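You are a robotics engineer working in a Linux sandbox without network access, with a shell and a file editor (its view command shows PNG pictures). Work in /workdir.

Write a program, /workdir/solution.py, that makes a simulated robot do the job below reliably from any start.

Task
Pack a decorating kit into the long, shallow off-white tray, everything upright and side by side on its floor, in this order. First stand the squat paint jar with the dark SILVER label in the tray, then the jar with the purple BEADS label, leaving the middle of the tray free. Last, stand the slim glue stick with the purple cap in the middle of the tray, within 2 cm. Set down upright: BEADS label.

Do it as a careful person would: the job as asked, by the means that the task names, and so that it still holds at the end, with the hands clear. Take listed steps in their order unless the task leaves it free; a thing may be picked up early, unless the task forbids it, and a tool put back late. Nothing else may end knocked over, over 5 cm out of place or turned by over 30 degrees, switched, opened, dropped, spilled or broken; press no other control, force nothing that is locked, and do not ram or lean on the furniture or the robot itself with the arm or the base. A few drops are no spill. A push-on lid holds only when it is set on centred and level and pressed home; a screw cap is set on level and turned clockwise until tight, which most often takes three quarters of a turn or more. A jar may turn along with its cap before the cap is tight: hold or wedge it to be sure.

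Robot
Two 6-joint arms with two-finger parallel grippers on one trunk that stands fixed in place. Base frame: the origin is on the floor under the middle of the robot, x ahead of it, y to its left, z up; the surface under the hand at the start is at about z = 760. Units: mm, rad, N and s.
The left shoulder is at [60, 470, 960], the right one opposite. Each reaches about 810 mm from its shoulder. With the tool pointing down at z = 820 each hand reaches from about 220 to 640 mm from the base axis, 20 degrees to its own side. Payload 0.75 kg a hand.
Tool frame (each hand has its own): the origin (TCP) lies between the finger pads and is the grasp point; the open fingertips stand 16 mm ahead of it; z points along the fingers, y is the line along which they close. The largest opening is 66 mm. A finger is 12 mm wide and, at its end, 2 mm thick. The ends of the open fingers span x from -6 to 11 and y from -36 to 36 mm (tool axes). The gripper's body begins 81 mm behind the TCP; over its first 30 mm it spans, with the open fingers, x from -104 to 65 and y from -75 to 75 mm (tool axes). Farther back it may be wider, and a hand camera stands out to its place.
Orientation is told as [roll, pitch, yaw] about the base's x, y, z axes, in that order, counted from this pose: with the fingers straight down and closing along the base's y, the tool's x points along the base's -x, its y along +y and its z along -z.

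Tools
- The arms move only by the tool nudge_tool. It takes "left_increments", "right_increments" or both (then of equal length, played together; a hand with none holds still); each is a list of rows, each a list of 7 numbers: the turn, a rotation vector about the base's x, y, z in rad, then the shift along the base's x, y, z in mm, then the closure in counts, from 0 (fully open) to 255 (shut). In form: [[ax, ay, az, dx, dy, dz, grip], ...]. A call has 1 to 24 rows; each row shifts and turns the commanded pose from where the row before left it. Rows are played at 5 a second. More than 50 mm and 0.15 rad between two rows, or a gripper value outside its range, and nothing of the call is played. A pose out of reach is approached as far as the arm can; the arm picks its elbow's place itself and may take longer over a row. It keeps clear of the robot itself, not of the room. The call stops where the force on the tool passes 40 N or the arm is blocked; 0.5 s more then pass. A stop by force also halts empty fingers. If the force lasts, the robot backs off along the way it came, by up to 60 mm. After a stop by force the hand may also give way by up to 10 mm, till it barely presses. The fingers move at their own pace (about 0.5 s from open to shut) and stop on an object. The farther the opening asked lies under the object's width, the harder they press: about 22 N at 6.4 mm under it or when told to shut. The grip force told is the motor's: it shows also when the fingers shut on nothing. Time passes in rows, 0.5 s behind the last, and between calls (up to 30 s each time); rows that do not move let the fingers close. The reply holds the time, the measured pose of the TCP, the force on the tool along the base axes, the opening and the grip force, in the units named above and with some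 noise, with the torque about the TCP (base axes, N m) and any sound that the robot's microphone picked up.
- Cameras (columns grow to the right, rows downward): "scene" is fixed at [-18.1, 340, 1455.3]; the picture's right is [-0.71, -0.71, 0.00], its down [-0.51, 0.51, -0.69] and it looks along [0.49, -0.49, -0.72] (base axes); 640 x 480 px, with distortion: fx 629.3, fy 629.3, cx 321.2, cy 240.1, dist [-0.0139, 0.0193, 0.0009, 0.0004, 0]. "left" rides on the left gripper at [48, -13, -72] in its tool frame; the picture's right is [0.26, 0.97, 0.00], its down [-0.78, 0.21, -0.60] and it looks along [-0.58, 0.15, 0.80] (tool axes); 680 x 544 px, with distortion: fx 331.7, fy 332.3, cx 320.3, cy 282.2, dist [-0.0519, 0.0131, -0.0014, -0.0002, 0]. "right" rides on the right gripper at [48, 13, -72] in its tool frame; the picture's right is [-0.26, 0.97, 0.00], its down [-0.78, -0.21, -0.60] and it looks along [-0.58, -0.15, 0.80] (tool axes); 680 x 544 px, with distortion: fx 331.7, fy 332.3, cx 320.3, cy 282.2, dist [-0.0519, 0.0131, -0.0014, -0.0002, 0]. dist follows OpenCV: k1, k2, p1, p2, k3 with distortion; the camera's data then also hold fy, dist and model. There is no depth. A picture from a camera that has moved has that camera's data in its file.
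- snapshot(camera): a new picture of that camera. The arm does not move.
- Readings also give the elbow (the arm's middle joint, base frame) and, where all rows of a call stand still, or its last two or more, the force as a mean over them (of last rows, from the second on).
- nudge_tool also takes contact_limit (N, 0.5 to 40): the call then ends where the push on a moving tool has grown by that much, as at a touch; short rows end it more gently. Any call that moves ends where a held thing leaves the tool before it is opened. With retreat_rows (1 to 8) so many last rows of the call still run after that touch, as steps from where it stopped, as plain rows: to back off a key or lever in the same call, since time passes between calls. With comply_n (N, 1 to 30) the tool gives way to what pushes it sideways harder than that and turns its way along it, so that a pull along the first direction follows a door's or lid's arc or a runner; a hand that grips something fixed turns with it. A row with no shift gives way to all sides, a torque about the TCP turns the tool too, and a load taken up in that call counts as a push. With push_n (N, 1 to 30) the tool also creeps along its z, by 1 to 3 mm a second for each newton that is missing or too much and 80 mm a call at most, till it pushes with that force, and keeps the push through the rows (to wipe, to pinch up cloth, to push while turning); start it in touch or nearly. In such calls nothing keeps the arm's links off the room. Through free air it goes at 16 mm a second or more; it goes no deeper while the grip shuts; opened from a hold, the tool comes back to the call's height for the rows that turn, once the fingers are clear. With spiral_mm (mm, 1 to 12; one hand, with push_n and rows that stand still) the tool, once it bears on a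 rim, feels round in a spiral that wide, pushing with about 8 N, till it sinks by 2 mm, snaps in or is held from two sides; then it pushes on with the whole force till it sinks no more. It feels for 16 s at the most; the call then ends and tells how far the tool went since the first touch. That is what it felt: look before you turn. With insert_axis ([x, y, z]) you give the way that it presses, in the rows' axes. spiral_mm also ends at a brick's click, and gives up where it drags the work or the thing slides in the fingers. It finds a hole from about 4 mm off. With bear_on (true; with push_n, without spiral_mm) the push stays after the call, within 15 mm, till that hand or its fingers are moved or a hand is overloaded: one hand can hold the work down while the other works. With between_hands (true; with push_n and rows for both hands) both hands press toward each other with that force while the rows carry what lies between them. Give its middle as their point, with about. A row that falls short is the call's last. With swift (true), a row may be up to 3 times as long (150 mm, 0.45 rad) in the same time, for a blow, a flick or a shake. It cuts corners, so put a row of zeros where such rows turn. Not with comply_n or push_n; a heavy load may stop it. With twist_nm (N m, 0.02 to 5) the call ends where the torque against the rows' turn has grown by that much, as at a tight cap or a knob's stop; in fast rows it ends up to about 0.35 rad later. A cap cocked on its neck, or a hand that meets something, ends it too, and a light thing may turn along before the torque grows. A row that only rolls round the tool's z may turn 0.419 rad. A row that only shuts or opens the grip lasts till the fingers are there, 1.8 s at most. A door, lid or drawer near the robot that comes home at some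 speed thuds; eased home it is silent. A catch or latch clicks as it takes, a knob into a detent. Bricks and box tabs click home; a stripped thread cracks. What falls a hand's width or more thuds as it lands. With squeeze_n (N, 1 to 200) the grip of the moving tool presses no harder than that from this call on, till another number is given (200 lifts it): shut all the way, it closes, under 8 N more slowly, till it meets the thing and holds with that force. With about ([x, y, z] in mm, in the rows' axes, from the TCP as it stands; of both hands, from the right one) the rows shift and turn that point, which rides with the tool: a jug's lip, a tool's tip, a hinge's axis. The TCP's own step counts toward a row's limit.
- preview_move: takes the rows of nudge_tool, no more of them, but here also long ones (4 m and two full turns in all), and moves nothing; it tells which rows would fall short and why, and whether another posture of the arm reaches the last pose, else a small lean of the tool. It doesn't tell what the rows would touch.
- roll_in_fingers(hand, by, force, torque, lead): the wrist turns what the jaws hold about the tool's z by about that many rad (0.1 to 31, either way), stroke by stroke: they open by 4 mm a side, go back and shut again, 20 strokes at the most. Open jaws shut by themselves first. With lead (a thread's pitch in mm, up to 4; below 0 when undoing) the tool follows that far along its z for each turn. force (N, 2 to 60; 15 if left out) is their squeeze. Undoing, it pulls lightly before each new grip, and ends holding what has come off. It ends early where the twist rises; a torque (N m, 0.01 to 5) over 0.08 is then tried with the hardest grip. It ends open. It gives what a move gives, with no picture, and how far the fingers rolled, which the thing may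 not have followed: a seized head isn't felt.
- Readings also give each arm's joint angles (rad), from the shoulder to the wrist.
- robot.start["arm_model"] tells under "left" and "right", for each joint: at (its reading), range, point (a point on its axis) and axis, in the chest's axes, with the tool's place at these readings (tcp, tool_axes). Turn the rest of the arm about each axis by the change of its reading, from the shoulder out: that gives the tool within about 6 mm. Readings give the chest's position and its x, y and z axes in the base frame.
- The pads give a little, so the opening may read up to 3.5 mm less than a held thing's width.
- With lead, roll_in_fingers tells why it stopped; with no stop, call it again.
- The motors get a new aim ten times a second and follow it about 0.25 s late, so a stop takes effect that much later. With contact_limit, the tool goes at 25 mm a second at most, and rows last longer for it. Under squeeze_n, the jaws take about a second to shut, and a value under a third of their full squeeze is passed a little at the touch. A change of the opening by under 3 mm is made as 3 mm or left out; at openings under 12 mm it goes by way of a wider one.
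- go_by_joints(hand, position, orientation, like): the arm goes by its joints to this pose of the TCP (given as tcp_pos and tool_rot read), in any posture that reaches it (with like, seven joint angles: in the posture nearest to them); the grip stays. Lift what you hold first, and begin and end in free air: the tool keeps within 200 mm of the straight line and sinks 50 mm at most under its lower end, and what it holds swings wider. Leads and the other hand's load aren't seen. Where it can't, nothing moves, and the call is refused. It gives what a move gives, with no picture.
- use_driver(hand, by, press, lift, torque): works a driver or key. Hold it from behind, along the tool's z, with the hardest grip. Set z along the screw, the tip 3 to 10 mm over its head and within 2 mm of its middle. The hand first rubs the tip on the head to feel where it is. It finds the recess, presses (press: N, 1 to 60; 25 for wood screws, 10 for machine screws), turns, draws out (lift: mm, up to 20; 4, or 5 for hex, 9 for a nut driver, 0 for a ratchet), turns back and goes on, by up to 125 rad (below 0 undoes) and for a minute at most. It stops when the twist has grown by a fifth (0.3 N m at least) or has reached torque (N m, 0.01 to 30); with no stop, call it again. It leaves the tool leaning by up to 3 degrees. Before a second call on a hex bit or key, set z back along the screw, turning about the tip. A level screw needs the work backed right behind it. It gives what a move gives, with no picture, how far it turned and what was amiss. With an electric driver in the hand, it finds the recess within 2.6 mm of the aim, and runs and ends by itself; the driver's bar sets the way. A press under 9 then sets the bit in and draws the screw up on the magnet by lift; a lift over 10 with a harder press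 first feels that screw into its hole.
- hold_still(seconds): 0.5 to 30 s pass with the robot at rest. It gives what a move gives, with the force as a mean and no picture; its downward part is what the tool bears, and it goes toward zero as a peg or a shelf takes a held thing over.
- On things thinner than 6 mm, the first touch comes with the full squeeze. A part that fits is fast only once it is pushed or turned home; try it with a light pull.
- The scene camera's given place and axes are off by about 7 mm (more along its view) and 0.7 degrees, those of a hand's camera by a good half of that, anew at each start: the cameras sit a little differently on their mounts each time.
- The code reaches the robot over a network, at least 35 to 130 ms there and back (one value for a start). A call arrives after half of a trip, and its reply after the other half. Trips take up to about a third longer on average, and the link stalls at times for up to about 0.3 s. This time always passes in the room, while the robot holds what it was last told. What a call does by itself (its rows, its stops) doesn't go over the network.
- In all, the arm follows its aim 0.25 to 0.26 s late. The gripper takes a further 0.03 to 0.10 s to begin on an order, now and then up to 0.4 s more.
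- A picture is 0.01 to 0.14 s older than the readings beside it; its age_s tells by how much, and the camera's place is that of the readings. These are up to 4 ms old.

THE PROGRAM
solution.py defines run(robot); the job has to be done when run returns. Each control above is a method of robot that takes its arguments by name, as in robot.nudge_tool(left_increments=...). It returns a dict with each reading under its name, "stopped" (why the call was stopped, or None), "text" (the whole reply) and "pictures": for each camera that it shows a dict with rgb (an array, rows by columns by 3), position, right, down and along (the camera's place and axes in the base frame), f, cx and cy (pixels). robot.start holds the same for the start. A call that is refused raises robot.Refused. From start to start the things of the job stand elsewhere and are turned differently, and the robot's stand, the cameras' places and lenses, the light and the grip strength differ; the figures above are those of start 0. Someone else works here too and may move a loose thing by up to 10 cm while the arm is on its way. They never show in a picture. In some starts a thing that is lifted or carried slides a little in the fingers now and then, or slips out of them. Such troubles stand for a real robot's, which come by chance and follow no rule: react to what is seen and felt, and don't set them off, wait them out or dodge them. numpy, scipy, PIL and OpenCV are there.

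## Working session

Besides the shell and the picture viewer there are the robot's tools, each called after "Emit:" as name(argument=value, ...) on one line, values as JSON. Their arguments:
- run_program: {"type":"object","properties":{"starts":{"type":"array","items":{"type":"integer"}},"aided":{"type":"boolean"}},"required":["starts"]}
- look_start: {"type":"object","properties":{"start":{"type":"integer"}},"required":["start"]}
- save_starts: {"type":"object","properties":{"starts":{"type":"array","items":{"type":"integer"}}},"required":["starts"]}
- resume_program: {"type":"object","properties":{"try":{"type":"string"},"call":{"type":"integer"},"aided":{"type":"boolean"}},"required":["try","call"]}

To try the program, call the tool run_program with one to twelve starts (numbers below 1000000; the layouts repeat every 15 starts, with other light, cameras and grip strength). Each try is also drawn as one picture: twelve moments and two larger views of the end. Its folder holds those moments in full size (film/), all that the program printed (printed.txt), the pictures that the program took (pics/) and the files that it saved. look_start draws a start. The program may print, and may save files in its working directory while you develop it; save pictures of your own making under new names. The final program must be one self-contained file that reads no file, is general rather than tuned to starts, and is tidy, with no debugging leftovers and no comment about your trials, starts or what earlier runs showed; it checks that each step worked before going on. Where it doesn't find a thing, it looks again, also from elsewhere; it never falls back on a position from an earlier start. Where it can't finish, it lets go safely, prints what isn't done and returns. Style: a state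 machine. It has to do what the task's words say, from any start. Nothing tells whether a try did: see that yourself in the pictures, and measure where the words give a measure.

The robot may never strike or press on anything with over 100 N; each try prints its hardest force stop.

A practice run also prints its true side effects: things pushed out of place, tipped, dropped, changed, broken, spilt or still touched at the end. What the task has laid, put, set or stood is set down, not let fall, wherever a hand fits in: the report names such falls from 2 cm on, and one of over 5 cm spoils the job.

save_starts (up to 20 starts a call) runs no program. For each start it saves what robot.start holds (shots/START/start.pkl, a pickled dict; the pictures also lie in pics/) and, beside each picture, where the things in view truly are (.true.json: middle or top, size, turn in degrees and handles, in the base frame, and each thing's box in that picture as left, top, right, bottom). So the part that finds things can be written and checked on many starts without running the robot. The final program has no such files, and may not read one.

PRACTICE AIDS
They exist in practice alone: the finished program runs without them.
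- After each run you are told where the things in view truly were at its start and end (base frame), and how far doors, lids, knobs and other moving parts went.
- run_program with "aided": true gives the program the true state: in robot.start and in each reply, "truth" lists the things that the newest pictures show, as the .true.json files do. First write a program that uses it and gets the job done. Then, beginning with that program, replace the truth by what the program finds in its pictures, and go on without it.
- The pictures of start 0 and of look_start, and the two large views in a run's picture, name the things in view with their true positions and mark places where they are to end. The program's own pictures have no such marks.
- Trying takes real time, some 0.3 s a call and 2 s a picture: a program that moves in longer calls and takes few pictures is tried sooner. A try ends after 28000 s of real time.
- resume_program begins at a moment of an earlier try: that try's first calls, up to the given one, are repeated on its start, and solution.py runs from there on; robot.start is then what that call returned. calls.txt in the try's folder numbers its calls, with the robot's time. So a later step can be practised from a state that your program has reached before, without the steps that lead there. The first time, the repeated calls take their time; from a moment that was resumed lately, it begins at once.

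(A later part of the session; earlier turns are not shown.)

View /workdir/runs/022_start76/film.png

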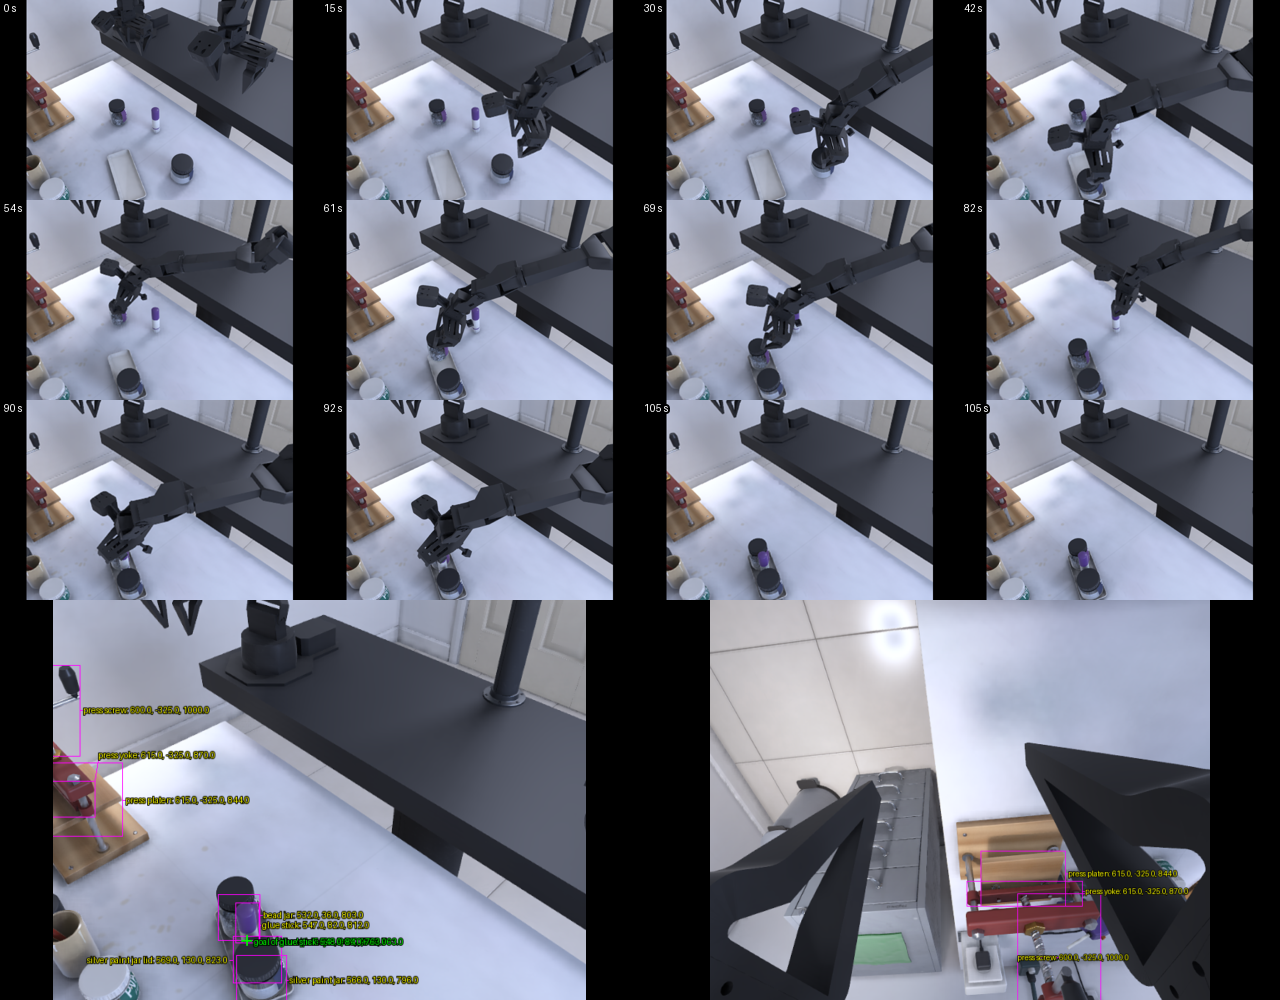

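```bash
cd /workdir && cmp solution.py runs/022_start70/solution.py && echo same-file && python3 - <<'EOF'
import numpy as np
D={70:((576,134,-10),(527,143,796),(626,126,803),(579,135,812)),
71:((553,-19,60),(578,23,796),(530,-65,803),(551,-21,812)),
72:((578,636,56),(605,675,795),(549,596,803),(576,631,812)),
73:((539,-1,-113),(558,43,795),(519,-49,803),(536,-5,812)),
74:((528,-77,-81),(520,-29,796),(535,-127,803),(531,-77,812)),
75:((476,39,-73),(462,85,796),(490,-8,803),(476,36,812)),
76:((548,84,69),(566,130,796),(532,36,803),(547,82,812)),
77:((512,85,-162),(465,69,796),(560,101,803),(513,86,812)),
78:((499,34,-121),(522,75,796),(474,-11,803),(498,31,812)),
79:((567,122,-147),(527,95,796),(609,148,803),(569,121,812)),
80:((495,59,175),(541,54,797),(446,62,803),(491,59,812)),
81:((571,122,97),(565,169,797),(578,72,803),(572,120,812))}
for s,(t,*th) in D.items():
    a=np.radians(t[2]);u=np.array([np.cos(a),np.sin(a)]);v=np.array([-u[1],u[0]])
    o=[np.array(p[:2])-t[:2] for p in th]
    print(s,' '.join(f"{n}({d@u:+.0f},{d@v:+.1f},z{p[2]})" for n,d,p in zip("SBG",o,th)),f"stick off {np.linalg.norm(o[2]):.1f}")
EOF
python3 - <<'EOF'
import glob
from PIL import Image, ImageDraw
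ims=[]
for d in sorted(glob.glob('/workdir/runs/022_start*')):
    im=Image.open(sorted(glob.glob(d+'/film/*.png'))[-1]).convert('RGB'); 
    ImageDraw.Draw(im).text((5,5),d[-7:],fill='yellow'); ims.append(im.resize((480,360)))
M=Image.new('RGB',(480*4,360*3))
for k,im in enumerate(ims): M.paste(im,(480*(k%4),360*(k//4)))
M.save('/workdir/ends022.png')
EOF
for s in 70 79 80; do echo == $s; awk '{print}' runs/022_start$s/calls.txt | cut -c1-70 | sed -n 1,4p; grep -ci "stop\|left the" runs/022_start$s/calls.txt; done
```

```text
same-file
70 S(-50,+0.4,z796) B(+51,+0.8,z803) G(+3,+1.5,z812) stick off 3.2
71 S(+49,-0.7,z796) B(-51,-3.1,z803) G(-3,+0.7,z812) stick off 2.8
72 S(+47,-0.6,z795) B(-49,+1.7,z803) G(-5,-1.1,z812) stick off 5.4
73 S(-48,+0.3,z795) B(+52,+0.3,z803) G(+5,-1.2,z812) stick off 5.0
74 S(-49,-0.4,z796) B(+50,-0.9,z803) G(+0,+3.0,z812) stick off 3.0
75 S(-48,+0.1,z796) B(+49,-0.4,z803) G(+3,-0.9,z812) stick off 3.0
76 S(+49,-0.3,z796) B(-51,-2.3,z803) G(-2,+0.2,z812) stick off 2.2
77 S(+50,+0.7,z796) B(-51,-0.4,z803) G(-1,-0.6,z812) stick off 1.4
78 S(-47,-1.4,z796) B(+51,+1.7,z803) G(+3,+0.7,z812) stick off 3.2
79 S(+48,+0.9,z796) B(-49,+1.1,z803) G(-1,+1.9,z812) stick off 2.2
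80 S(-46,+1.0,z797) B(+49,+1.3,z803) G(+4,+0.3,z812) stick off 4.0
81 S(+47,+0.2,z797) B(-50,-0.9,z803) G(-2,-0.7,z812) stick off 2.2
== 70
1 8.1 s go_by_joints
2 11.8 s nudge_tool
3 12.6 s go_by_joints
4 15.0 s nudge_tool
0
== 79
1 9.3 s go_by_joints
2 12.3 s nudge_tool
3 13.1 s go_by_joints
4 16.8 s nudge_tool
0
== 80
1 9.7 s go_by_joints
2 13.2 s nudge_tool
3 14.1 s go_by_joints
4 16.7 s nudge_tool
0
```

View /workdir/ends022.png

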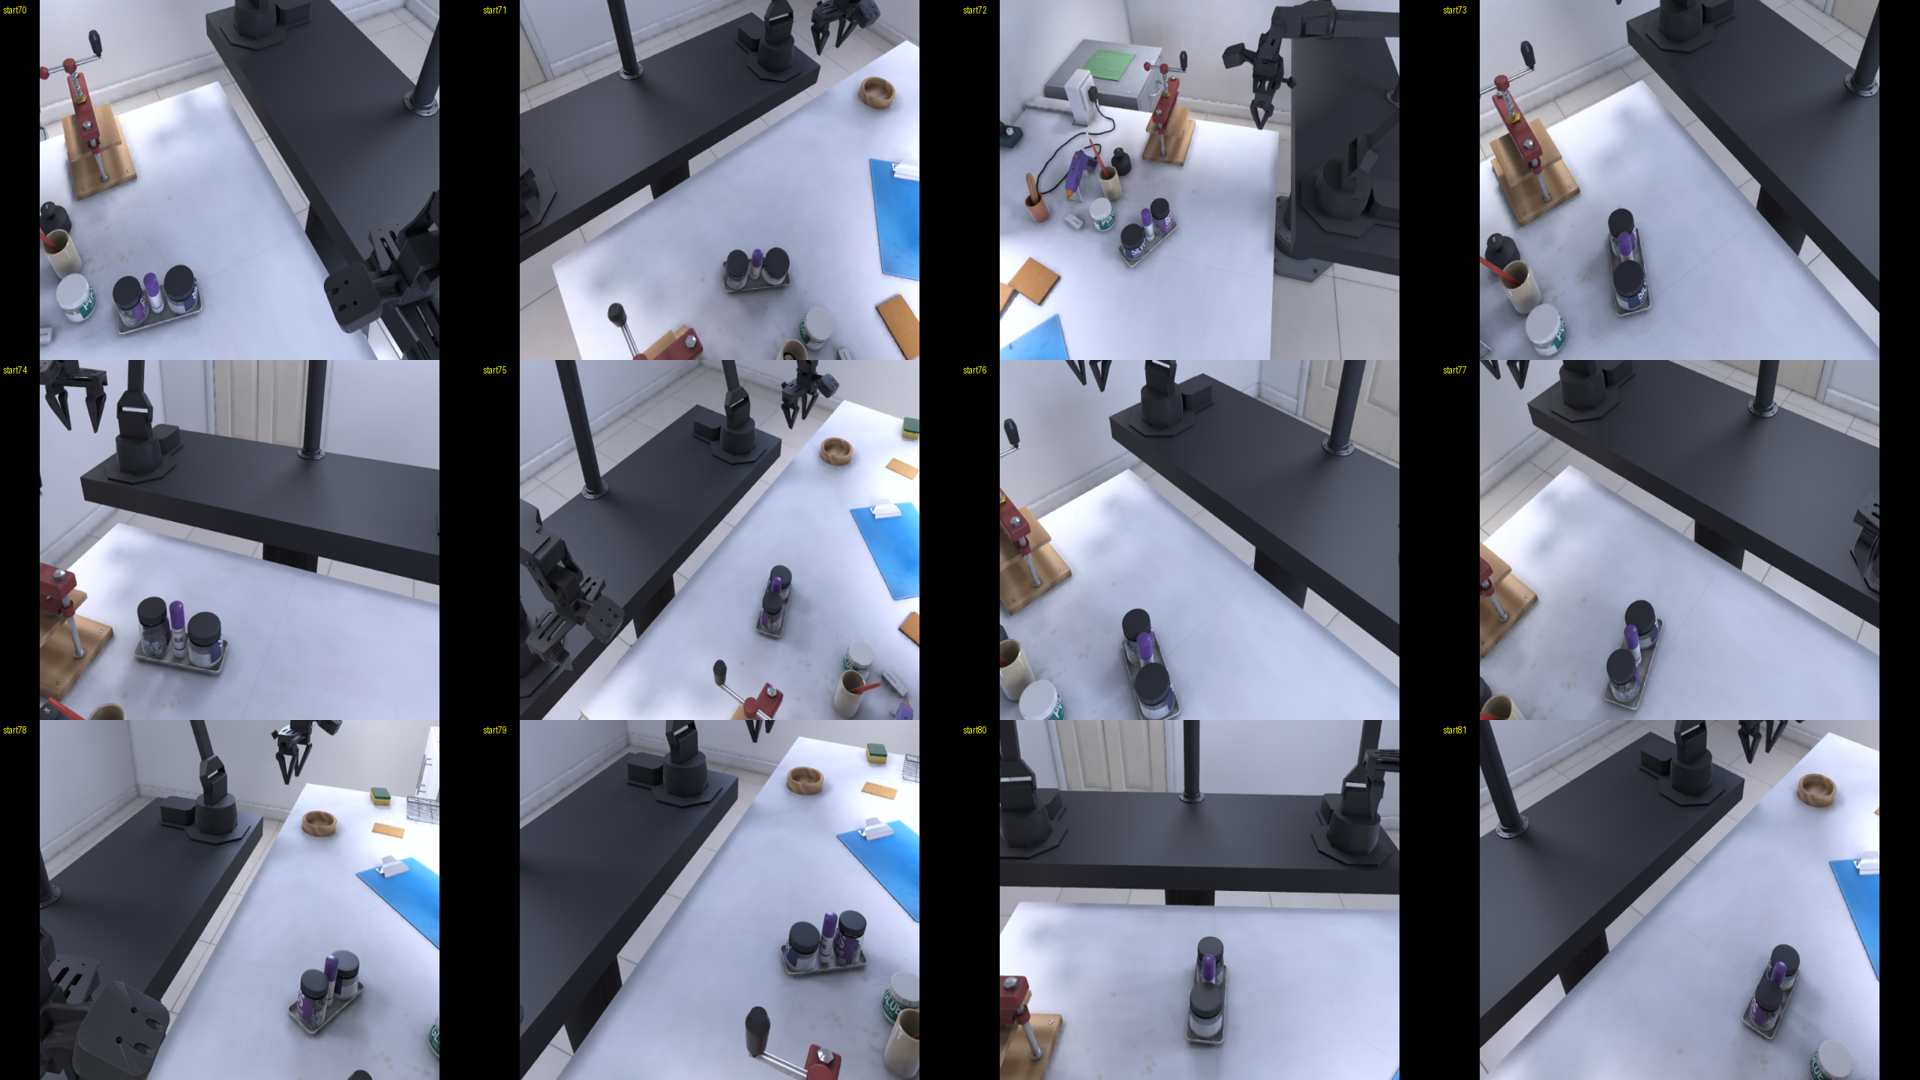

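Emit:
run_program(starts=[82,83,84,85,86,87,88,89,90,91,92,93])

```text
start 82: the program ran to its end; ended at 105 s after 86 calls; force stops 0; side effects: none; picture: runs/023_start82/film.png
truly, at the start (base frame, mm): silver paint jar middle [430.0, 290.0, 790.0], turned -90.0 degrees; emblem tray top [576.0, 141.0, 763.0], turned 64.0 degrees; bead jar middle [430.0, -10.0, 799.0], turned -90.0 degrees; glue stick middle [303.0, 14.0, 808.0], turned 12.0 degrees; bead jar lid middle [430.0, -10.0, 835.0], turned -90.0 degrees; silver paint jar lid middle [430.0, 290.0, 817.0], turned -90.0 degrees; press screw middle [600.0, -225.0, 1000.0], turned to 0.0 degrees (shut 0.0, open 1800.0); press yoke middle [615.0, -225.0, 870.0], slid to 0.0 (shut 0.0, open 60.0); emblem tray middle [576.0, 141.0, 766.0], turned 64.0 degrees; press platen middle [615.0, -225.0, 844.0], slid to -0.0 (shut 0.0, open 14.0)
truly, at the end (base frame, mm): silver paint jar middle [556.0, 98.0, 796.0], turned -103.0 degrees; emblem tray top [576.0, 140.0, 763.0], turned 64.0 degrees; bead jar middle [597.0, 185.0, 803.0], turned -65.0 degrees; glue stick middle [578.0, 143.0, 812.0], turned -4.0 degrees; press screw middle [600.0, -225.0, 1000.0], turned to 0.0 degrees (shut 0.0, open 1800.0); press yoke middle [615.0, -225.0, 870.0], slid to 0.0 (shut 0.0, open 60.0); press platen middle [615.0, -225.0, 844.0], slid to -0.0 (shut 0.0, open 14.0); bead jar lid middle [597.0, 185.0, 839.0], turned -65.0 degrees
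truly, parts that move: press screw turns from 0 (shut) to 1800 (open) degrees: 0 at the start, 0 to 0 on the way, 0 at the end; press yoke slides from 0 (shut) to 60 (open) mm: 0 at the start, 0 to 0 on the way, 0 at the end; press platen slides from 0 (shut) to 14 (open) mm: -0 at the start, -0 to -0 on the way, -0 at the end; board clip turns from 0 (shut) to 28 (open) degrees: -0 at the start, -0 to -0 on the way, -0 at the end; glue gun switch slides from 0 (shut) to 7 (open) mm: 0 at the start, 0 to 0 on the way, 0 at the end; glue gun trigger turns from 0 (shut) to 16 (open) degrees: -0 at the start, -0 to -0 on the way, -0 at the end
The kit is packed.

start 83: the program ran to its end; ended at 88 s after 82 calls; force stops 0; side effects: none; picture: runs/023_start83/film.png
truly, at the start (base frame, mm): silver paint jar middle [509.0, -170.0, 790.0], turned -135.0 degrees; emblem tray top [474.0, -318.0, 763.0], turned 102.0 degrees; bead jar middle [297.0, -382.0, 799.0], turned -135.0 degrees; glue stick middle [363.0, -187.0, 808.0], turned -162.0 degrees; bead jar lid middle [297.0, -382.0, 835.0], turned -135.0 degrees; emblem tray middle [474.0, -318.0, 766.0], turned 102.0 degrees; press yoke middle [276.0, -665.0, 870.0], slid to 0.0 (shut 0.0, open 60.0); press platen middle [276.0, -665.0, 844.0], slid to -0.0 (shut 0.0, open 14.0); silver paint jar lid middle [509.0, -170.0, 817.0], turned -135.0 degrees; glue brush middle [542.0, -591.0, 848.0], turned 15.0 degrees; glue jar lid middle [594.0, -502.0, 817.0], turned -125.0 degrees; glue brush pot middle [537.0, -573.0, 802.0], turned -135.0 degrees; glue jar middle [594.0, -502.0, 790.0], turned -125.0 degrees; iron weight middle [474.0, -651.0, 796.0], turned -135.0 degrees
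truly, at the end (base frame, mm): silver paint jar middle [464.0, -270.0, 796.0], turned -139.0 degrees; emblem tray top [473.0, -318.0, 763.0], turned 102.0 degrees; bead jar middle [483.0, -366.0, 803.0], turned -142.0 degrees; glue stick middle [474.0, -320.0, 812.0], turned -120.0 degrees; bead jar lid middle [483.0, -366.0, 839.0], turned -142.0 degrees; press yoke middle [276.0, -665.0, 870.0], slid to 0.0 (shut 0.0, open 60.0); press platen middle [276.0, -665.0, 844.0], slid to -0.0 (shut 0.0, open 14.0); silver paint jar lid middle [466.0, -269.0, 823.0], turned -139.0 degrees; emblem tray middle [473.0, -318.0, 766.0], turned 102.0 degrees; glue brush middle [542.0, -591.0, 848.0], turned 15.0 degrees; glue brush pot middle [537.0, -573.0, 802.0], turned -135.0 degrees; glue jar lid middle [594.0, -502.0, 817.0], turned -125.0 degrees; iron weight middle [474.0, -651.0, 796.0], turned -135.0 degrees; glue jar middle [594.0, -502.0, 790.0], turned -125.0 degrees; hot-melt stick middle [565.0, -709.0, 851.0], slid to 0.0 (shut 0.0, open 64.0); hot glue gun middle [601.0, -672.0, 806.0], turned 45.0 degrees
truly, parts that move: press yoke slides from 0 (shut) to 60 (open) mm: 0 at the start, 0 to 0 on the way, 0 at the end; press platen slides from 0 (shut) to 14 (open) mm: -0 at the start, -0 to -0 on the way, -0 at the end; board clip turns from 0 (shut) to 28 (open) degrees: -0 at the start, -0 to -0 on the way, -0 at the end; glue gun switch slides from 0 (shut) to 7 (open) mm: 0 at the start, 0 to 0 on the way, 0 at the end; glue gun trigger turns from 0 (shut) to 16 (open) degrees: -0 at the start, -0 to -0 on the way, -0 at the end; hot-melt stick slides from 0 (shut) to 64 (open) mm: 0 at the start, 0 to 0 on the way, 0 at the end
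The kit is packed.

start 84: the program ran to its end; ended at 109 s after 92 calls; force stops 0; side effects: none; picture: runs/023_start84/film.png
truly, at the start (base frame, mm): silver paint jar middle [430.0, 190.0, 790.0], turned -90.0 degrees; emblem tray top [543.0, 23.0, 763.0], turned -35.0 degrees; bead jar middle [430.0, -110.0, 799.0], turned -90.0 degrees; glue stick middle [423.0, -19.0, 808.0], turned -15.0 degrees; silver paint jar lid middle [430.0, 190.0, 817.0], turned -90.0 degrees; bead jar lid middle [430.0, -110.0, 835.0], turned -90.0 degrees; emblem tray middle [543.0, 23.0, 766.0], turned -35.0 degrees; press screw middle [600.0, -325.0, 1000.0], turned to 0.0 degrees (shut 0.0, open 1800.0)
truly, at the end (base frame, mm): silver paint jar middle [503.0, 52.0, 796.0], turned -100.0 degrees; emblem tray top [544.0, 24.0, 763.0], turned -35.0 degrees; bead jar middle [584.0, -3.0, 803.0], turned -62.0 degrees; glue stick middle [547.0, 25.0, 812.0], turned -7.0 degrees; press screw middle [600.0, -325.0, 1000.0], turned to 0.0 degrees (shut 0.0, open 1800.0); press yoke middle [615.0, -325.0, 870.0], slid to 0.0 (shut 0.0, open 60.0); press platen middle [615.0, -325.0, 844.0], slid to -0.0 (shut 0.0, open 14.0); press-out ring middle [350.0, 750.0, 775.0], turned -90.0 degrees; board clip middle [615.0, 564.0, 776.0], turned to -0.0 degrees (shut 0.0, open 28.0)
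truly, parts that move: press screw turns from 0 (shut) to 1800 (open) degrees: 0 at the start, 0 to 0 on the way, 0 at the end; press yoke slides from 0 (shut) to 60 (open) mm: 0 at the start, 0 to 0 on the way, 0 at the end; press platen slides from 0 (shut) to 14 (open) mm: -0 at the start, -0 to -0 on the way, -0 at the end; board clip turns from 0 (shut) to 28 (open) degrees: -0 at the start, -0 to -0 on the way, -0 at the end; glue gun switch slides from 0 (shut) to 7 (open) mm: 0 at the start, 0 to 0 on the way, 0 at the end; glue gun trigger turns from 0 (shut) to 16 (open) degrees: -0 at the start, -0 to -0 on the way, -0 at the end
The kit is packed.

start 85: the program ran to its end; ended at 111 s after 91 calls; force stops 0; side effects: none; picture: runs/023_start85/film.png
truly, at the start (base frame, mm): silver paint jar middle [430.0, 240.0, 790.0], turned -90.0 degrees; emblem tray top [576.0, 134.0, 763.0], turned -10.0 degrees; bead jar middle [430.0, -60.0, 799.0], turned -90.0 degrees; glue stick middle [470.0, 24.0, 808.0], turned -27.0 degrees; silver paint jar lid middle [430.0, 240.0, 817.0], turned -90.0 degrees; bead jar lid middle [430.0, -60.0, 835.0], turned -90.0 degrees; emblem tray middle [576.0, 134.0, 766.0], turned -10.0 degrees; board clip middle [615.0, 614.0, 776.0], turned to -0.0 degrees (shut 0.0, open 28.0); clipboard middle [710.0, 515.0, 768.0], turned 44.0 degrees; press screw middle [600.0, -275.0, 1000.0], turned to 0.0 degrees (shut 0.0, open 1800.0); press yoke middle [615.0, -275.0, 870.0], slid to 0.0 (shut 0.0, open 60.0); cardboard cut-out middle [823.0, 457.0, 764.0], turned -81.0 degrees; press platen middle [615.0, -275.0, 844.0], slid to -0.0 (shut 0.0, open 14.0)
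truly, at the end (base frame, mm): silver paint jar middle [529.0, 141.0, 796.0], turned -93.0 degrees; emblem tray top [576.0, 132.0, 763.0], turned -10.0 degrees; bead jar middle [626.0, 120.0, 803.0], turned -81.0 degrees; glue stick middle [579.0, 131.0, 812.0], turned 3.0 degrees; press screw middle [600.0, -275.0, 1000.0], turned to 0.0 degrees (shut 0.0, open 1800.0); press yoke middle [615.0, -275.0, 870.0], slid to 0.0 (shut 0.0, open 60.0); press platen middle [615.0, -275.0, 844.0], slid to -0.0 (shut 0.0, open 14.0); silver paint jar lid middle [529.0, 144.0, 823.0], turned -93.0 degrees; board clip middle [615.0, 614.0, 776.0], turned to -0.0 degrees (shut 0.0, open 28.0)
truly, parts that move: board clip turns from 0 (shut) to 28 (open) degrees: -0 at the start, -0 to -0 on the way, -0 at the end; press screw turns from 0 (shut) to 1800 (open) degrees: 0 at the start, 0 to 0 on the way, 0 at the end; press yoke slides from 0 (shut) to 60 (open) mm: 0 at the start, 0 to 0 on the way, 0 at the end; press platen slides from 0 (shut) to 14 (open) mm: -0 at the start, -0 to -0 on the way, -0 at the end; glue gun switch slides from 0 (shut) to 7 (open) mm: 0 at the start, 0 to 0 on the way, 0 at the end
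The kit is packed.

start 86: the program ran to its end; ended at 112 s after 87 calls; force stops 0; side effects: none; picture: runs/023_start86/film.png
truly, at the start (base frame, mm): silver paint jar middle [430.0, 190.0, 790.0], turned -90.0 degrees; emblem tray top [553.0, -19.0, 763.0], turned 60.0 degrees; bead jar middle [430.0, -110.0, 799.0], turned -90.0 degrees; glue stick middle [300.0, 78.0, 808.0], turned -84.0 degrees; bead jar lid middle [430.0, -110.0, 835.0], turned -90.0 degrees; silver paint jar lid middle [430.0, 190.0, 817.0], turned -90.0 degrees; press screw middle [600.0, -325.0, 1000.0], turned to 0.0 degrees (shut 0.0, open 1800.0); emblem tray middle [553.0, -19.0, 766.0], turned 60.0 degrees; press yoke middle [615.0, -325.0, 870.0], slid to 0.0 (shut 0.0, open 60.0); press platen middle [615.0, -325.0, 844.0], slid to -0.0 (shut 0.0, open 14.0)
truly, at the end (base frame, mm): silver paint jar middle [577.0, 22.0, 797.0], turned -64.0 degrees; emblem tray top [553.0, -19.0, 763.0], turned 60.0 degrees; bead jar middle [528.0, -62.0, 803.0], turned -93.0 degrees; glue stick middle [552.0, -22.0, 812.0], turned -93.0 degrees; press screw middle [600.0, -325.0, 1000.0], turned to 0.0 degrees (shut 0.0, open 1800.0); press yoke middle [615.0, -325.0, 870.0], slid to 0.0 (shut 0.0, open 60.0); press platen middle [615.0, -325.0, 844.0], slid to -0.0 (shut 0.0, open 14.0)
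truly, parts that move: press screw turns from 0 (shut) to 1800 (open) degrees: 0 at the start, 0 to 0 on the way, 0 at the end; press yoke slides from 0 (shut) to 60 (open) mm: 0 at the start, 0 to 0 on the way, 0 at the end; press platen slides from 0 (shut) to 14 (open) mm: -0 at the start, -0 to -0 on the way, -0 at the end; glue gun switch slides from 0 (shut) to 7 (open) mm: 0 at the start, 0 to 0 on the way, 0 at the end; glue gun trigger turns from 0 (shut) to 16 (open) degrees: -0 at the start, -0 to -0 on the way, -0 at the end; board clip turns from 0 (shut) to 28 (open) degrees: -0 at the start, -0 to -0 on the way, -0 at the end; hot-melt stick slides from 0 (shut) to 64 (open) mm: 0 at the start, 0 to 0 on the way, 0 at the end
The kit is packed.

start 87: the program ran to its end; ended at 116 s after 97 calls; force stops 0; side effects: none; picture: runs/023_start87/film.png
truly, at the start (base frame, mm): silver paint jar middle [430.0, 790.0, 790.0], turned -90.0 degrees; emblem tray top [578.0, 636.0, 763.0], turned 56.0 degrees; bead jar middle [430.0, 490.0, 799.0], turned -90.0 degrees; glue stick middle [269.0, 680.0, 808.0], turned 60.0 degrees; bead jar lid middle [430.0, 490.0, 835.0], turned -90.0 degrees; press screw middle [600.0, 275.0, 1000.0], turned to 0.0 degrees (shut 0.0, open 1800.0); press yoke middle [615.0, 275.0, 870.0], slid to 0.0 (shut 0.0, open 60.0); press platen middle [615.0, 275.0, 844.0], slid to -0.0 (shut 0.0, open 14.0); emblem tray middle [578.0, 636.0, 766.0], turned 56.0 degrees; silver paint jar lid middle [430.0, 790.0, 817.0], turned -90.0 degrees
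truly, at the end (base frame, mm): silver paint jar middle [606.0, 677.0, 795.0], turned -113.0 degrees; bead jar middle [551.0, 595.0, 803.0], turned -79.0 degrees; glue stick middle [577.0, 635.0, 812.0], turned 64.0 degrees; press screw middle [600.0, 275.0, 1000.0], turned to 0.0 degrees (shut 0.0, open 1800.0); bead jar lid middle [551.0, 595.0, 839.0], turned -79.0 degrees; press yoke middle [615.0, 275.0, 870.0], slid to 0.0 (shut 0.0, open 60.0); press platen middle [615.0, 275.0, 844.0], slid to -0.0 (shut 0.0, open 14.0); emblem tray middle [579.0, 636.0, 766.0], turned 55.0 degrees; silver paint jar lid middle [604.0, 678.0, 822.0], turned -113.0 degrees
truly, parts that move: press screw turns from 0 (shut) to 1800 (open) degrees: 0 at the start, 0 to 0 on the way, 0 at the end; press yoke slides from 0 (shut) to 60 (open) mm: 0 at the start, 0 to 0 on the way, 0 at the end; press platen slides from 0 (shut) to 14 (open) mm: -0 at the start, -0 to -0 on the way, -0 at the end; board clip turns from 0 (shut) to 28 (open) degrees: -0 at the start, -0 to -0 on the way, -0 at the end; glue gun switch slides from 0 (shut) to 7 (open) mm: 0 at the start, 0 to 0 on the way, 0 at the end; hot-melt stick slides from 0 (shut) to 64 (open) mm: 0 at the start, 0 to 0 on the way, 0 at the end; glue gun trigger turns from 0 (shut) to 16 (open) degrees: -0 at the start, -0 to -0 on the way, -0 at the end
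The kit is packed.

start 88: the program ran to its end; ended at 100 s after 86 calls; force stops 0; side effects: none; picture: runs/023_start88/film.png
truly, at the start (base frame, mm): silver paint jar middle [430.0, 190.0, 790.0], turned -90.0 degrees; emblem tray top [539.0, -1.0, 763.0], turned -114.0 degrees; bead jar middle [430.0, -110.0, 799.0], turned -90.0 degrees; glue stick middle [350.0, 64.0, 808.0], turned -66.0 degrees; bead jar lid middle [430.0, -110.0, 835.0], turned -90.0 degrees; silver paint jar lid middle [430.0, 190.0, 817.0], turned -90.0 degrees; emblem tray middle [539.0, -1.0, 766.0], turned -114.0 degrees; press screw middle [600.0, -325.0, 1000.0], turned to 0.0 degrees (shut 0.0, open 1800.0); press yoke middle [615.0, -325.0, 870.0], slid to 0.0 (shut 0.0, open 60.0); press platen middle [615.0, -325.0, 844.0], slid to -0.0 (shut 0.0, open 14.0); glue jar lid middle [725.0, 15.0, 817.0], turned -80.0 degrees; glue brush middle [751.0, -85.0, 848.0], turned 60.0 degrees; glue brush pot middle [735.0, -75.0, 802.0], turned -90.0 degrees; glue jar middle [725.0, 15.0, 790.0], turned -80.0 degrees
truly, at the end (base frame, mm): silver paint jar middle [559.0, 44.0, 796.0], turned -95.0 degrees; emblem tray top [540.0, -1.0, 763.0], turned -114.0 degrees; bead jar middle [520.0, -48.0, 803.0], turned -92.0 degrees; glue stick middle [537.0, -4.0, 812.0], turned -70.0 degrees; press screw middle [600.0, -325.0, 1000.0], turned to 0.0 degrees (shut 0.0, open 1800.0); press yoke middle [615.0, -325.0, 870.0], slid to 0.0 (shut 0.0, open 60.0); press platen middle [615.0, -325.0, 844.0], slid to -0.0 (shut 0.0, open 14.0); press-out ring middle [350.0, 750.0, 775.0], turned -90.0 degrees; board clip middle [615.0, 564.0, 776.0], turned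 to -0.0 degrees (shut 0.0, open 28.0)
truly, parts that move: press screw turns from 0 (shut) to 1800 (open) degrees: 0 at the start, 0 to 0 on the way, 0 at the end; press yoke slides from 0 (shut) to 60 (open) mm: 0 at the start, 0 to 0 on the way, 0 at the end; press platen slides from 0 (shut) to 14 (open) mm: -0 at the start, -0 to -0 on the way, -0 at the end; board clip turns from 0 (shut) to 28 (open) degrees: -0 at the start, -0 to -0 on the way, -0 at the end; glue gun switch slides from 0 (shut) to 7 (open) mm: 0 at the start, 0 to 0 on the way, 0 at the end; glue gun trigger turns from 0 (shut) to 16 (open) degrees: -0 at the start, -0 to -0 on the way, -0 at the end; hot-melt stick slides from 0 (shut) to 64 (open) mm: 0 at the start, 0 to 0 on the way, 0 at the end
The kit is packed.

start 89: the program ran to its end; ended at 130 s after 107 calls; force stops 0; side effects: none; picture: runs/023_start89/film.png
truly, at the start (base frame, mm): silver paint jar middle [430.0, 190.0, 790.0], turned -90.0 degrees; emblem tray top [527.0, -77.0, 763.0], turned -81.0 degrees; bead jar middle [430.0, -110.0, 799.0], turned -90.0 degrees; glue stick middle [475.0, 118.0, 808.0], turned 174.0 degrees; silver paint jar lid middle [430.0, 190.0, 817.0], turned -90.0 degrees; bead jar lid middle [430.0, -110.0, 835.0], turned -90.0 degrees; emblem tray middle [527.0, -77.0, 766.0], turned -81.0 degrees; press screw middle [600.0, -325.0, 1000.0], turned to 0.0 degrees (shut 0.0, open 1800.0); glue jar lid middle [725.0, 15.0, 817.0], turned -80.0 degrees
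truly, at the end (base frame, mm): silver paint jar middle [519.0, -30.0, 795.0], turned -70.0 degrees; emblem tray top [526.0, -77.0, 763.0], turned -81.0 degrees; bead jar middle [534.0, -129.0, 803.0], turned -99.0 degrees; glue stick middle [527.0, -82.0, 812.0], turned -180.0 degrees; press screw middle [600.0, -325.0, 1000.0], turned to 0.0 degrees (shut 0.0, open 1800.0); press yoke middle [615.0, -325.0, 870.0], slid to 0.0 (shut 0.0, open 60.0); press platen middle [615.0, -325.0, 844.0], slid to -0.0 (shut 0.0, open 14.0); press-out ring middle [350.0, 750.0, 775.0], turned -90.0 degrees; bead jar lid middle [534.0, -129.0, 839.0], turned -99.0 degrees
truly, parts that move: press screw turns from 0 (shut) to 1800 (open) degrees: 0 at the start, 0 to 0 on the way, 0 at the end; board clip turns from 0 (shut) to 28 (open) degrees: -0 at the start, -0 to -0 on the way, -0 at the end; press yoke slides from 0 (shut) to 60 (open) mm: 0 at the start, 0 to 0 on the way, 0 at the end; press platen slides from 0 (shut) to 14 (open) mm: -0 at the start, -0 to -0 on the way, -0 at the end; glue gun switch slides from 0 (shut) to 7 (open) mm: 0 at the start, 0 to 0 on the way, 0 at the end; hot-melt stick slides from 0 (shut) to 64 (open) mm: 0 at the start, 0 to 0 on the way, 0 at the end
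The kit is packed.

start 90: the program ran to its end; ended at 101 s after 86 calls; force stops 0; side effects: none; picture: runs/023_start90/film.png
truly, at the start (base frame, mm): silver paint jar middle [430.0, 190.0, 790.0], turned -90.0 degrees; emblem tray top [476.0, 39.0, 763.0], turned -73.0 degrees; bead jar middle [430.0, -110.0, 799.0], turned -90.0 degrees; glue stick middle [334.0, 77.0, 808.0], turned -71.0 degrees; silver paint jar lid middle [430.0, 190.0, 817.0], turned -90.0 degrees; bead jar lid middle [430.0, -110.0, 835.0], turned -90.0 degrees; emblem tray middle [476.0, 39.0, 766.0], turned -73.0 degrees; press screw middle [600.0, -325.0, 1000.0], turned to 0.0 degrees (shut 0.0, open 1800.0); press yoke middle [615.0, -325.0, 870.0], slid to 0.0 (shut 0.0, open 60.0); press platen middle [615.0, -325.0, 844.0], slid to -0.0 (shut 0.0, open 14.0); glue jar lid middle [725.0, 15.0, 817.0], turned -80.0 degrees; clipboard middle [710.0, 465.0, 768.0], turned 44.0 degrees
truly, at the end (base frame, mm): silver paint jar middle [462.0, 86.0, 796.0], turned -97.0 degrees; emblem tray top [476.0, 39.0, 763.0], turned -73.0 degrees; bead jar middle [490.0, -8.0, 803.0], turned -88.0 degrees; glue stick middle [476.0, 39.0, 812.0], turned -77.0 degrees; press screw middle [600.0, -325.0, 1000.0], turned to 0.0 degrees (shut 0.0, open 1800.0); press yoke middle [615.0, -325.0, 870.0], slid to 0.0 (shut 0.0, open 60.0); press platen middle [615.0, -325.0, 844.0], slid to -0.0 (shut 0.0, open 14.0); silver paint jar lid middle [464.0, 87.0, 823.0], turned -97.0 degrees
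truly, parts that move: press screw turns from 0 (shut) to 1800 (open) degrees: 0 at the start, 0 to 0 on the way, 0 at the end; press yoke slides from 0 (shut) to 60 (open) mm: 0 at the start, 0 to 0 on the way, 0 at the end; press platen slides from 0 (shut) to 14 (open) mm: -0 at the start, -0 to -0 on the way, -0 at the end; glue gun switch slides from 0 (shut) to 7 (open) mm: 0 at the start, 0 to 0 on the way, 0 at the end; board clip turns from 0 (shut) to 28 (open) degrees: -0 at the start, -0 to -0 on the way, -0 at the end; glue gun trigger turns from 0 (shut) to 16 (open) degrees: -0 at the start, -0 to -0 on the way, -0 at the end
The kit is packed.

start 91: the program ran to its end; ended at 134 s after 108 calls; force stops 0; side effects: none; picture: runs/023_start91/film.png
truly, at the start (base frame, mm): silver paint jar middle [430.0, 190.0, 790.0], turned -90.0 degrees; emblem tray top [549.0, 83.0, 763.0], turned 69.0 degrees; bead jar middle [430.0, -110.0, 799.0], turned -90.0 degrees; glue stick middle [366.0, 11.0, 808.0], turned -1.0 degrees; bead jar lid middle [430.0, -110.0, 835.0], turned -90.0 degrees; silver paint jar lid middle [430.0, 190.0, 817.0], turned -90.0 degrees; emblem tray middle [549.0, 83.0, 766.0], turned 69.0 degrees; press yoke middle [615.0, -325.0, 870.0], slid to 0.0 (shut 0.0, open 60.0); press platen middle [615.0, -325.0, 844.0], slid to -0.0 (shut 0.0, open 14.0); glue jar lid middle [725.0, 15.0, 817.0], turned -80.0 degrees; glue brush middle [751.0, -84.0, 848.0], turned 60.0 degrees; glue brush pot middle [735.0, -75.0, 802.0], turned -90.0 degrees; glue jar middle [725.0, 15.0, 790.0], turned -80.0 degrees
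truly, at the end (base frame, mm): silver paint jar middle [567.0, 128.0, 797.0], turned -87.0 degrees; emblem tray top [549.0, 82.0, 763.0], turned 69.0 degrees; bead jar middle [529.0, 35.0, 803.0], turned -72.0 degrees; glue stick middle [549.0, 80.0, 812.0], turned -45.0 degrees; press screw middle [600.0, -325.0, 1000.0], turned to 0.0 degrees (shut 0.0, open 1800.0); press yoke middle [615.0, -325.0, 870.0], slid to 0.0 (shut 0.0, open 60.0); press platen middle [615.0, -325.0, 844.0], slid to -0.0 (shut 0.0, open 14.0); silver paint jar lid middle [568.0, 128.0, 824.0], turned -87.0 degrees
truly, parts that move: press yoke slides from 0 (shut) to 60 (open) mm: 0 at the start, 0 to 0 on the way, 0 at the end; press platen slides from 0 (shut) to 14 (open) mm: -0 at the start, -0 to -0 on the way, -0 at the end; board clip turns from 0 (shut) to 28 (open) degrees: -0 at the start, -0 to -0 on the way, -0 at the end; press screw turns from 0 (shut) to 1800 (open) degrees: 0 at the start, 0 to 0 on the way, 0 at the end; glue gun switch slides from 0 (shut) to 7 (open) mm: 0 at the start, 0 to 0 on the way, 0 at the end; glue gun trigger turns from 0 (shut) to 16 (open) degrees: -0 at the start, -0 to -0 on the way, -0 at the end
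A move ended early: stopped in row 5 (left hand): the held thing left the tool; the commanded pose is now the measured one
Lost hold of the glue stick; looking for it.
The kit is packed.

start 92: the program ran to its end; ended at 94 s after 88 calls; force stops 0; side effects: none; picture: runs/023_start92/film.png
truly, at the start (base frame, mm): silver paint jar middle [430.0, 240.0, 790.0], turned -90.0 degrees; emblem tray top [512.0, 86.0, 763.0], turned -162.0 degrees; bead jar middle [430.0, -60.0, 799.0], turned -90.0 degrees; glue stick middle [352.0, -34.0, 808.0], turned 21.0 degrees; bead jar lid middle [430.0, -60.0, 835.0], turned -90.0 degrees; silver paint jar lid middle [430.0, 240.0, 817.0], turned -90.0 degrees; emblem tray middle [512.0, 86.0, 766.0], turned -162.0 degrees; press screw middle [600.0, -275.0, 1000.0], turned to 0.0 degrees (shut 0.0, open 1800.0); press yoke middle [615.0, -275.0, 870.0], slid to 0.0 (shut 0.0, open 60.0); press platen middle [615.0, -275.0, 844.0], slid to -0.0 (shut 0.0, open 14.0); glue jar lid middle [725.0, 65.0, 817.0], turned -80.0 degrees; glue jar middle [725.0, 65.0, 790.0], turned -80.0 degrees; glue brush middle [751.0, -34.0, 848.0], turned 60.0 degrees; glue brush pot middle [735.0, -25.0, 802.0], turned -90.0 degrees
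truly, at the end (base frame, mm): silver paint jar middle [466.0, 70.0, 797.0], turned -102.0 degrees; emblem tray top [512.0, 86.0, 763.0], turned -162.0 degrees; bead jar middle [558.0, 101.0, 803.0], turned -71.0 degrees; glue stick middle [513.0, 85.0, 812.0], turned 86.0 degrees; press screw middle [600.0, -275.0, 1000.0], turned to 0.0 degrees (shut 0.0, open 1800.0); press yoke middle [615.0, -275.0, 870.0], slid to 0.0 (shut 0.0, open 60.0); press platen middle [615.0, -275.0, 844.0], slid to -0.0 (shut 0.0, open 14.0); board clip middle [615.0, 614.0, 776.0], turned to -0.0 degrees (shut 0.0, open 28.0); silver paint jar lid middle [466.0, 70.0, 824.0], turned -102.0 degrees; press-out ring middle [350.0, 800.0, 775.0], turned -90.0 degrees
truly, parts that move: press screw turns from 0 (shut) to 1800 (open) degrees: 0 at the start, 0 to 0 on the way, 0 at the end; press yoke slides from 0 (shut) to 60 (open) mm: 0 at the start, 0 to 0 on the way, 0 at the end; press platen slides from 0 (shut) to 14 (open) mm: -0 at the start, -0 to -0 on the way, -0 at the end; glue gun switch slides from 0 (shut) to 7 (open) mm: 0 at the start, 0 to 0 on the way, 0 at the end; glue gun trigger turns from 0 (shut) to 16 (open) degrees: -0 at the start, -0 to -0 on the way, -0 at the end; board clip turns from 0 (shut) to 28 (open) degrees: -0 at the start, -0 to -0 on the way, -0 at the end
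The kit is packed.

start 93: the program ran to its end; ended at 97 s after 86 calls; force stops 0; side effects: none; picture: runs/023_start93/film.png
truly, at the start (base frame, mm): silver paint jar middle [430.0, 190.0, 790.0], turned -90.0 degrees; emblem tray top [498.0, 34.0, 763.0], turned -120.0 degrees; bead jar middle [430.0, -110.0, 799.0], turned -90.0 degrees; glue stick middle [360.0, 17.0, 808.0], turned 118.0 degrees; bead jar lid middle [430.0, -110.0, 835.0], turned -90.0 degrees; silver paint jar lid middle [430.0, 190.0, 817.0], turned -90.0 degrees; emblem tray middle [498.0, 34.0, 766.0], turned -120.0 degrees; press screw middle [600.0, -325.0, 1000.0], turned to 0.0 degrees (shut 0.0, open 1800.0); press yoke middle [615.0, -325.0, 870.0], slid to 0.0 (shut 0.0, open 60.0); press platen middle [615.0, -325.0, 844.0], slid to -0.0 (shut 0.0, open 14.0); glue brush middle [751.0, -85.0, 848.0], turned 60.0 degrees; glue jar lid middle [725.0, 15.0, 817.0], turned -80.0 degrees; glue brush pot middle [735.0, -75.0, 802.0], turned -90.0 degrees
truly, at the end (base frame, mm): silver paint jar middle [523.0, 76.0, 796.0], turned -95.0 degrees; emblem tray top [499.0, 34.0, 763.0], turned -121.0 degrees; bead jar middle [474.0, -9.0, 803.0], turned -86.0 degrees; glue stick middle [498.0, 33.0, 812.0], turned 123.0 degrees; press screw middle [600.0, -325.0, 1000.0], turned to 0.0 degrees (shut 0.0, open 1800.0); press yoke middle [615.0, -325.0, 870.0], slid to 0.0 (shut 0.0, open 60.0); press platen middle [615.0, -325.0, 844.0], slid to -0.0 (shut 0.0, open 14.0)
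truly, parts that move: press screw turns from 0 (shut) to 1800 (open) degrees: 0 at the start, 0 to 0 on the way, 0 at the end; press yoke slides from 0 (shut) to 60 (open) mm: 0 at the start, 0 to 0 on the way, 0 at the end; press platen slides from 0 (shut) to 14 (open) mm: -0 at the start, -0 to -0 on the way, -0 at the end; glue gun switch slides from 0 (shut) to 7 (open) mm: 0 at the start, 0 to 0 on the way, 0 at the end; hot-melt stick slides from 0 (shut) to 64 (open) mm: 0 at the start, 0 to 0 on the way, 0 at the end; board clip turns from 0 (shut) to 28 (open) degrees: -0 at the start, -0 to -0 on the way, -0 at the end
The kit is packed.
```

View /workdir/runs/023_start91/film.png

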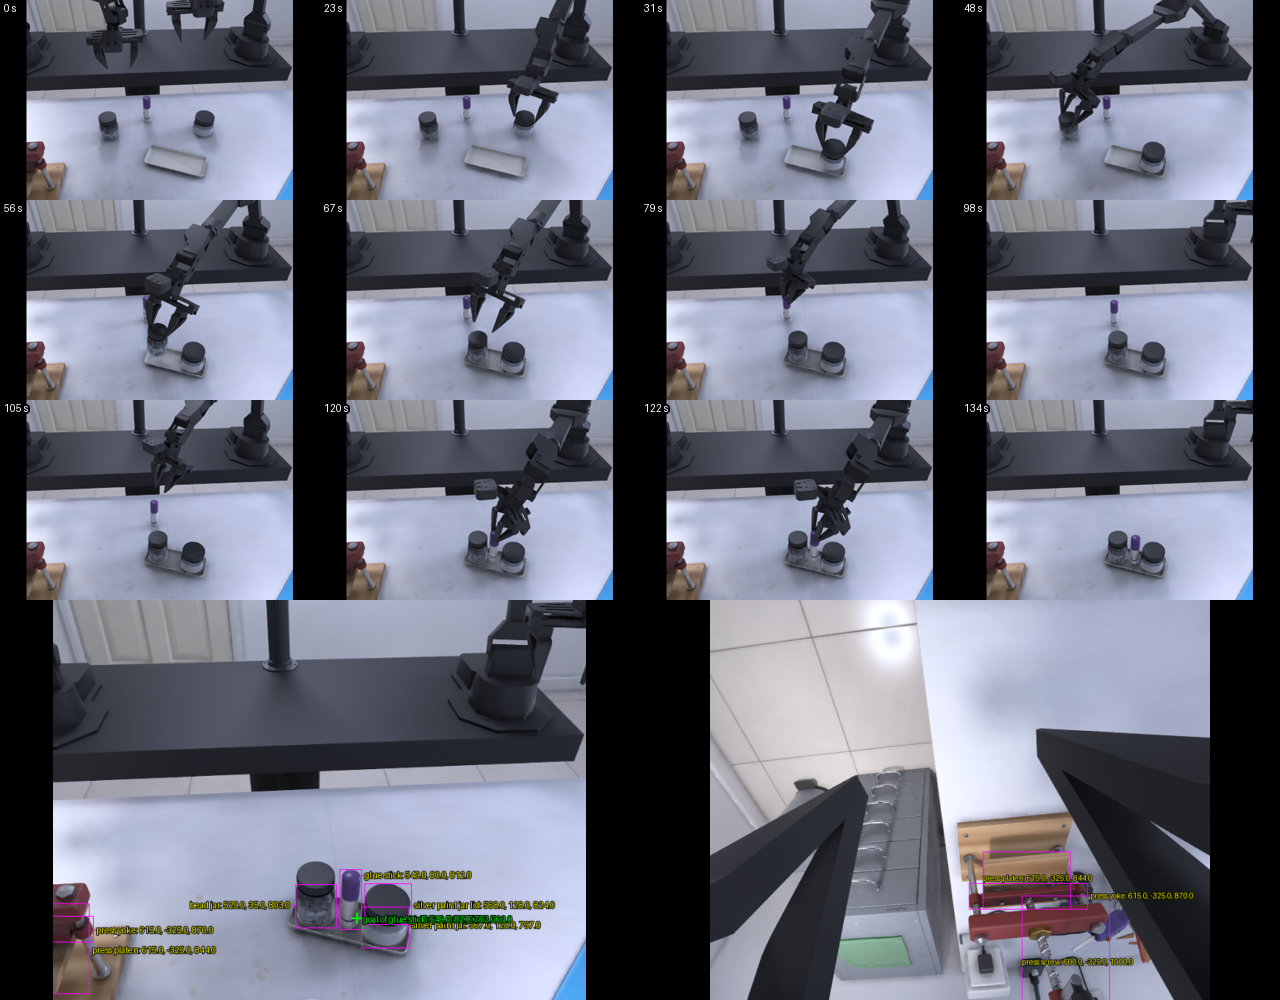

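```bash
cd /workdir && cmp solution.py runs/023_start93/solution.py && echo same-file && python3 - <<'EOF'
import numpy as np, glob
from PIL import Image, ImageDraw
D={82:((576,140,64),(556,98,796),(597,185,803),(578,143,812)),
83:((473,-318,102),(464,-270,796),(483,-366,803),(474,-320,812)),
84:((544,24,-35),(503,52,796),(584,-3,803),(547,25,812)),
85:((576,132,-10),(529,141,796),(626,120,803),(579,131,812)),
86:((553,-19,60),(577,22,797),(528,-62,803),(552,-22,812)),
87:((579,636,55),(606,677,795),(551,595,803),(577,635,812)),
88:((540,-1,-114),(559,44,796),(520,-48,803),(537,-4,812)),
89:((526,-77,-81),(519,-30,795),(534,-129,803),(527,-82,812)),
90:((476,39,-73),(462,86,796),(490,-8,803),(476,39,812)),
91:((549,82,69),(567,128,797),(529,35,803),(549,80,812)),
92:((512,86,-162),(466,70,797),(558,101,803),(513,85,812)),
93:((499,34,-121),(523,76,796),(474,-9,803),(498,33,812))}
for s,(t,*th) in D.items():
    a=np.radians(t[2]);u=np.array([np.cos(a),np.sin(a)]);v=np.array([-u[1],u[0]])
    o=[np.array(p[:2])-t[:2] for p in th]
    print(s,' '.join(f"{n}({d@u:+.0f},{d@v:+.1f},z{p[2]})" for n,d,p in zip("SBG",o,th)),f"stick off {np.linalg.norm(o[2]):.1f}")
ims=[]
for d in sorted(glob.glob('/workdir/runs/023_start*')):
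    im=Image.open(sorted(glob.glob(d+'/film/*.png'))[-1]).convert('RGB')
    ImageDraw.Draw(im).text((5,5),d[-7:],fill='yellow'); ims.append(im.resize((480,360)))
M=Image.new('RGB',(480*4,360*3))
for k,im in enumerate(ims): M.paste(im,(480*(k%4),360*(k//4)))
M.save('/workdir/ends023.png')
EOF
grep -n "open(\|truth\|pickle\|imwrite\|_SAB" solution.py
```

```text
same-file
82 S(-47,-0.4,z796) B(+50,+0.9,z803) G(+4,-0.5,z812) stick off 3.6
83 S(+49,-1.2,z796) B(-49,+0.2,z803) G(-2,-0.6,z812) stick off 2.2
84 S(-50,-0.6,z796) B(+48,+0.8,z803) G(+2,+2.5,z812) stick off 3.2
85 S(-48,+0.7,z796) B(+51,-3.1,z803) G(+3,-0.5,z812) stick off 3.2
86 S(+48,-0.3,z797) B(-50,+0.2,z803) G(-3,-0.6,z812) stick off 3.2
87 S(+49,+1.4,z795) B(-50,-0.6,z803) G(-2,+1.1,z812) stick off 2.2
88 S(-49,-0.9,z796) B(+51,+0.8,z803) G(+4,-1.5,z812) stick off 4.2
89 S(-48,+0.4,z795) B(+53,-0.2,z803) G(+5,+0.2,z812) stick off 5.1
90 S(-49,+0.4,z796) B(+49,-0.4,z803) G(+0,+0.0,z812) stick off 0.0
91 S(+49,-0.3,z797) B(-51,+1.8,z803) G(-2,-0.7,z812) stick off 2.0
92 S(+49,+1.0,z797) B(-48,-0.1,z803) G(-1,+1.3,z812) stick off 1.4
93 S(-48,-1.1,z796) B(+50,+0.7,z803) G(+1,-0.3,z812) stick off 1.4
```

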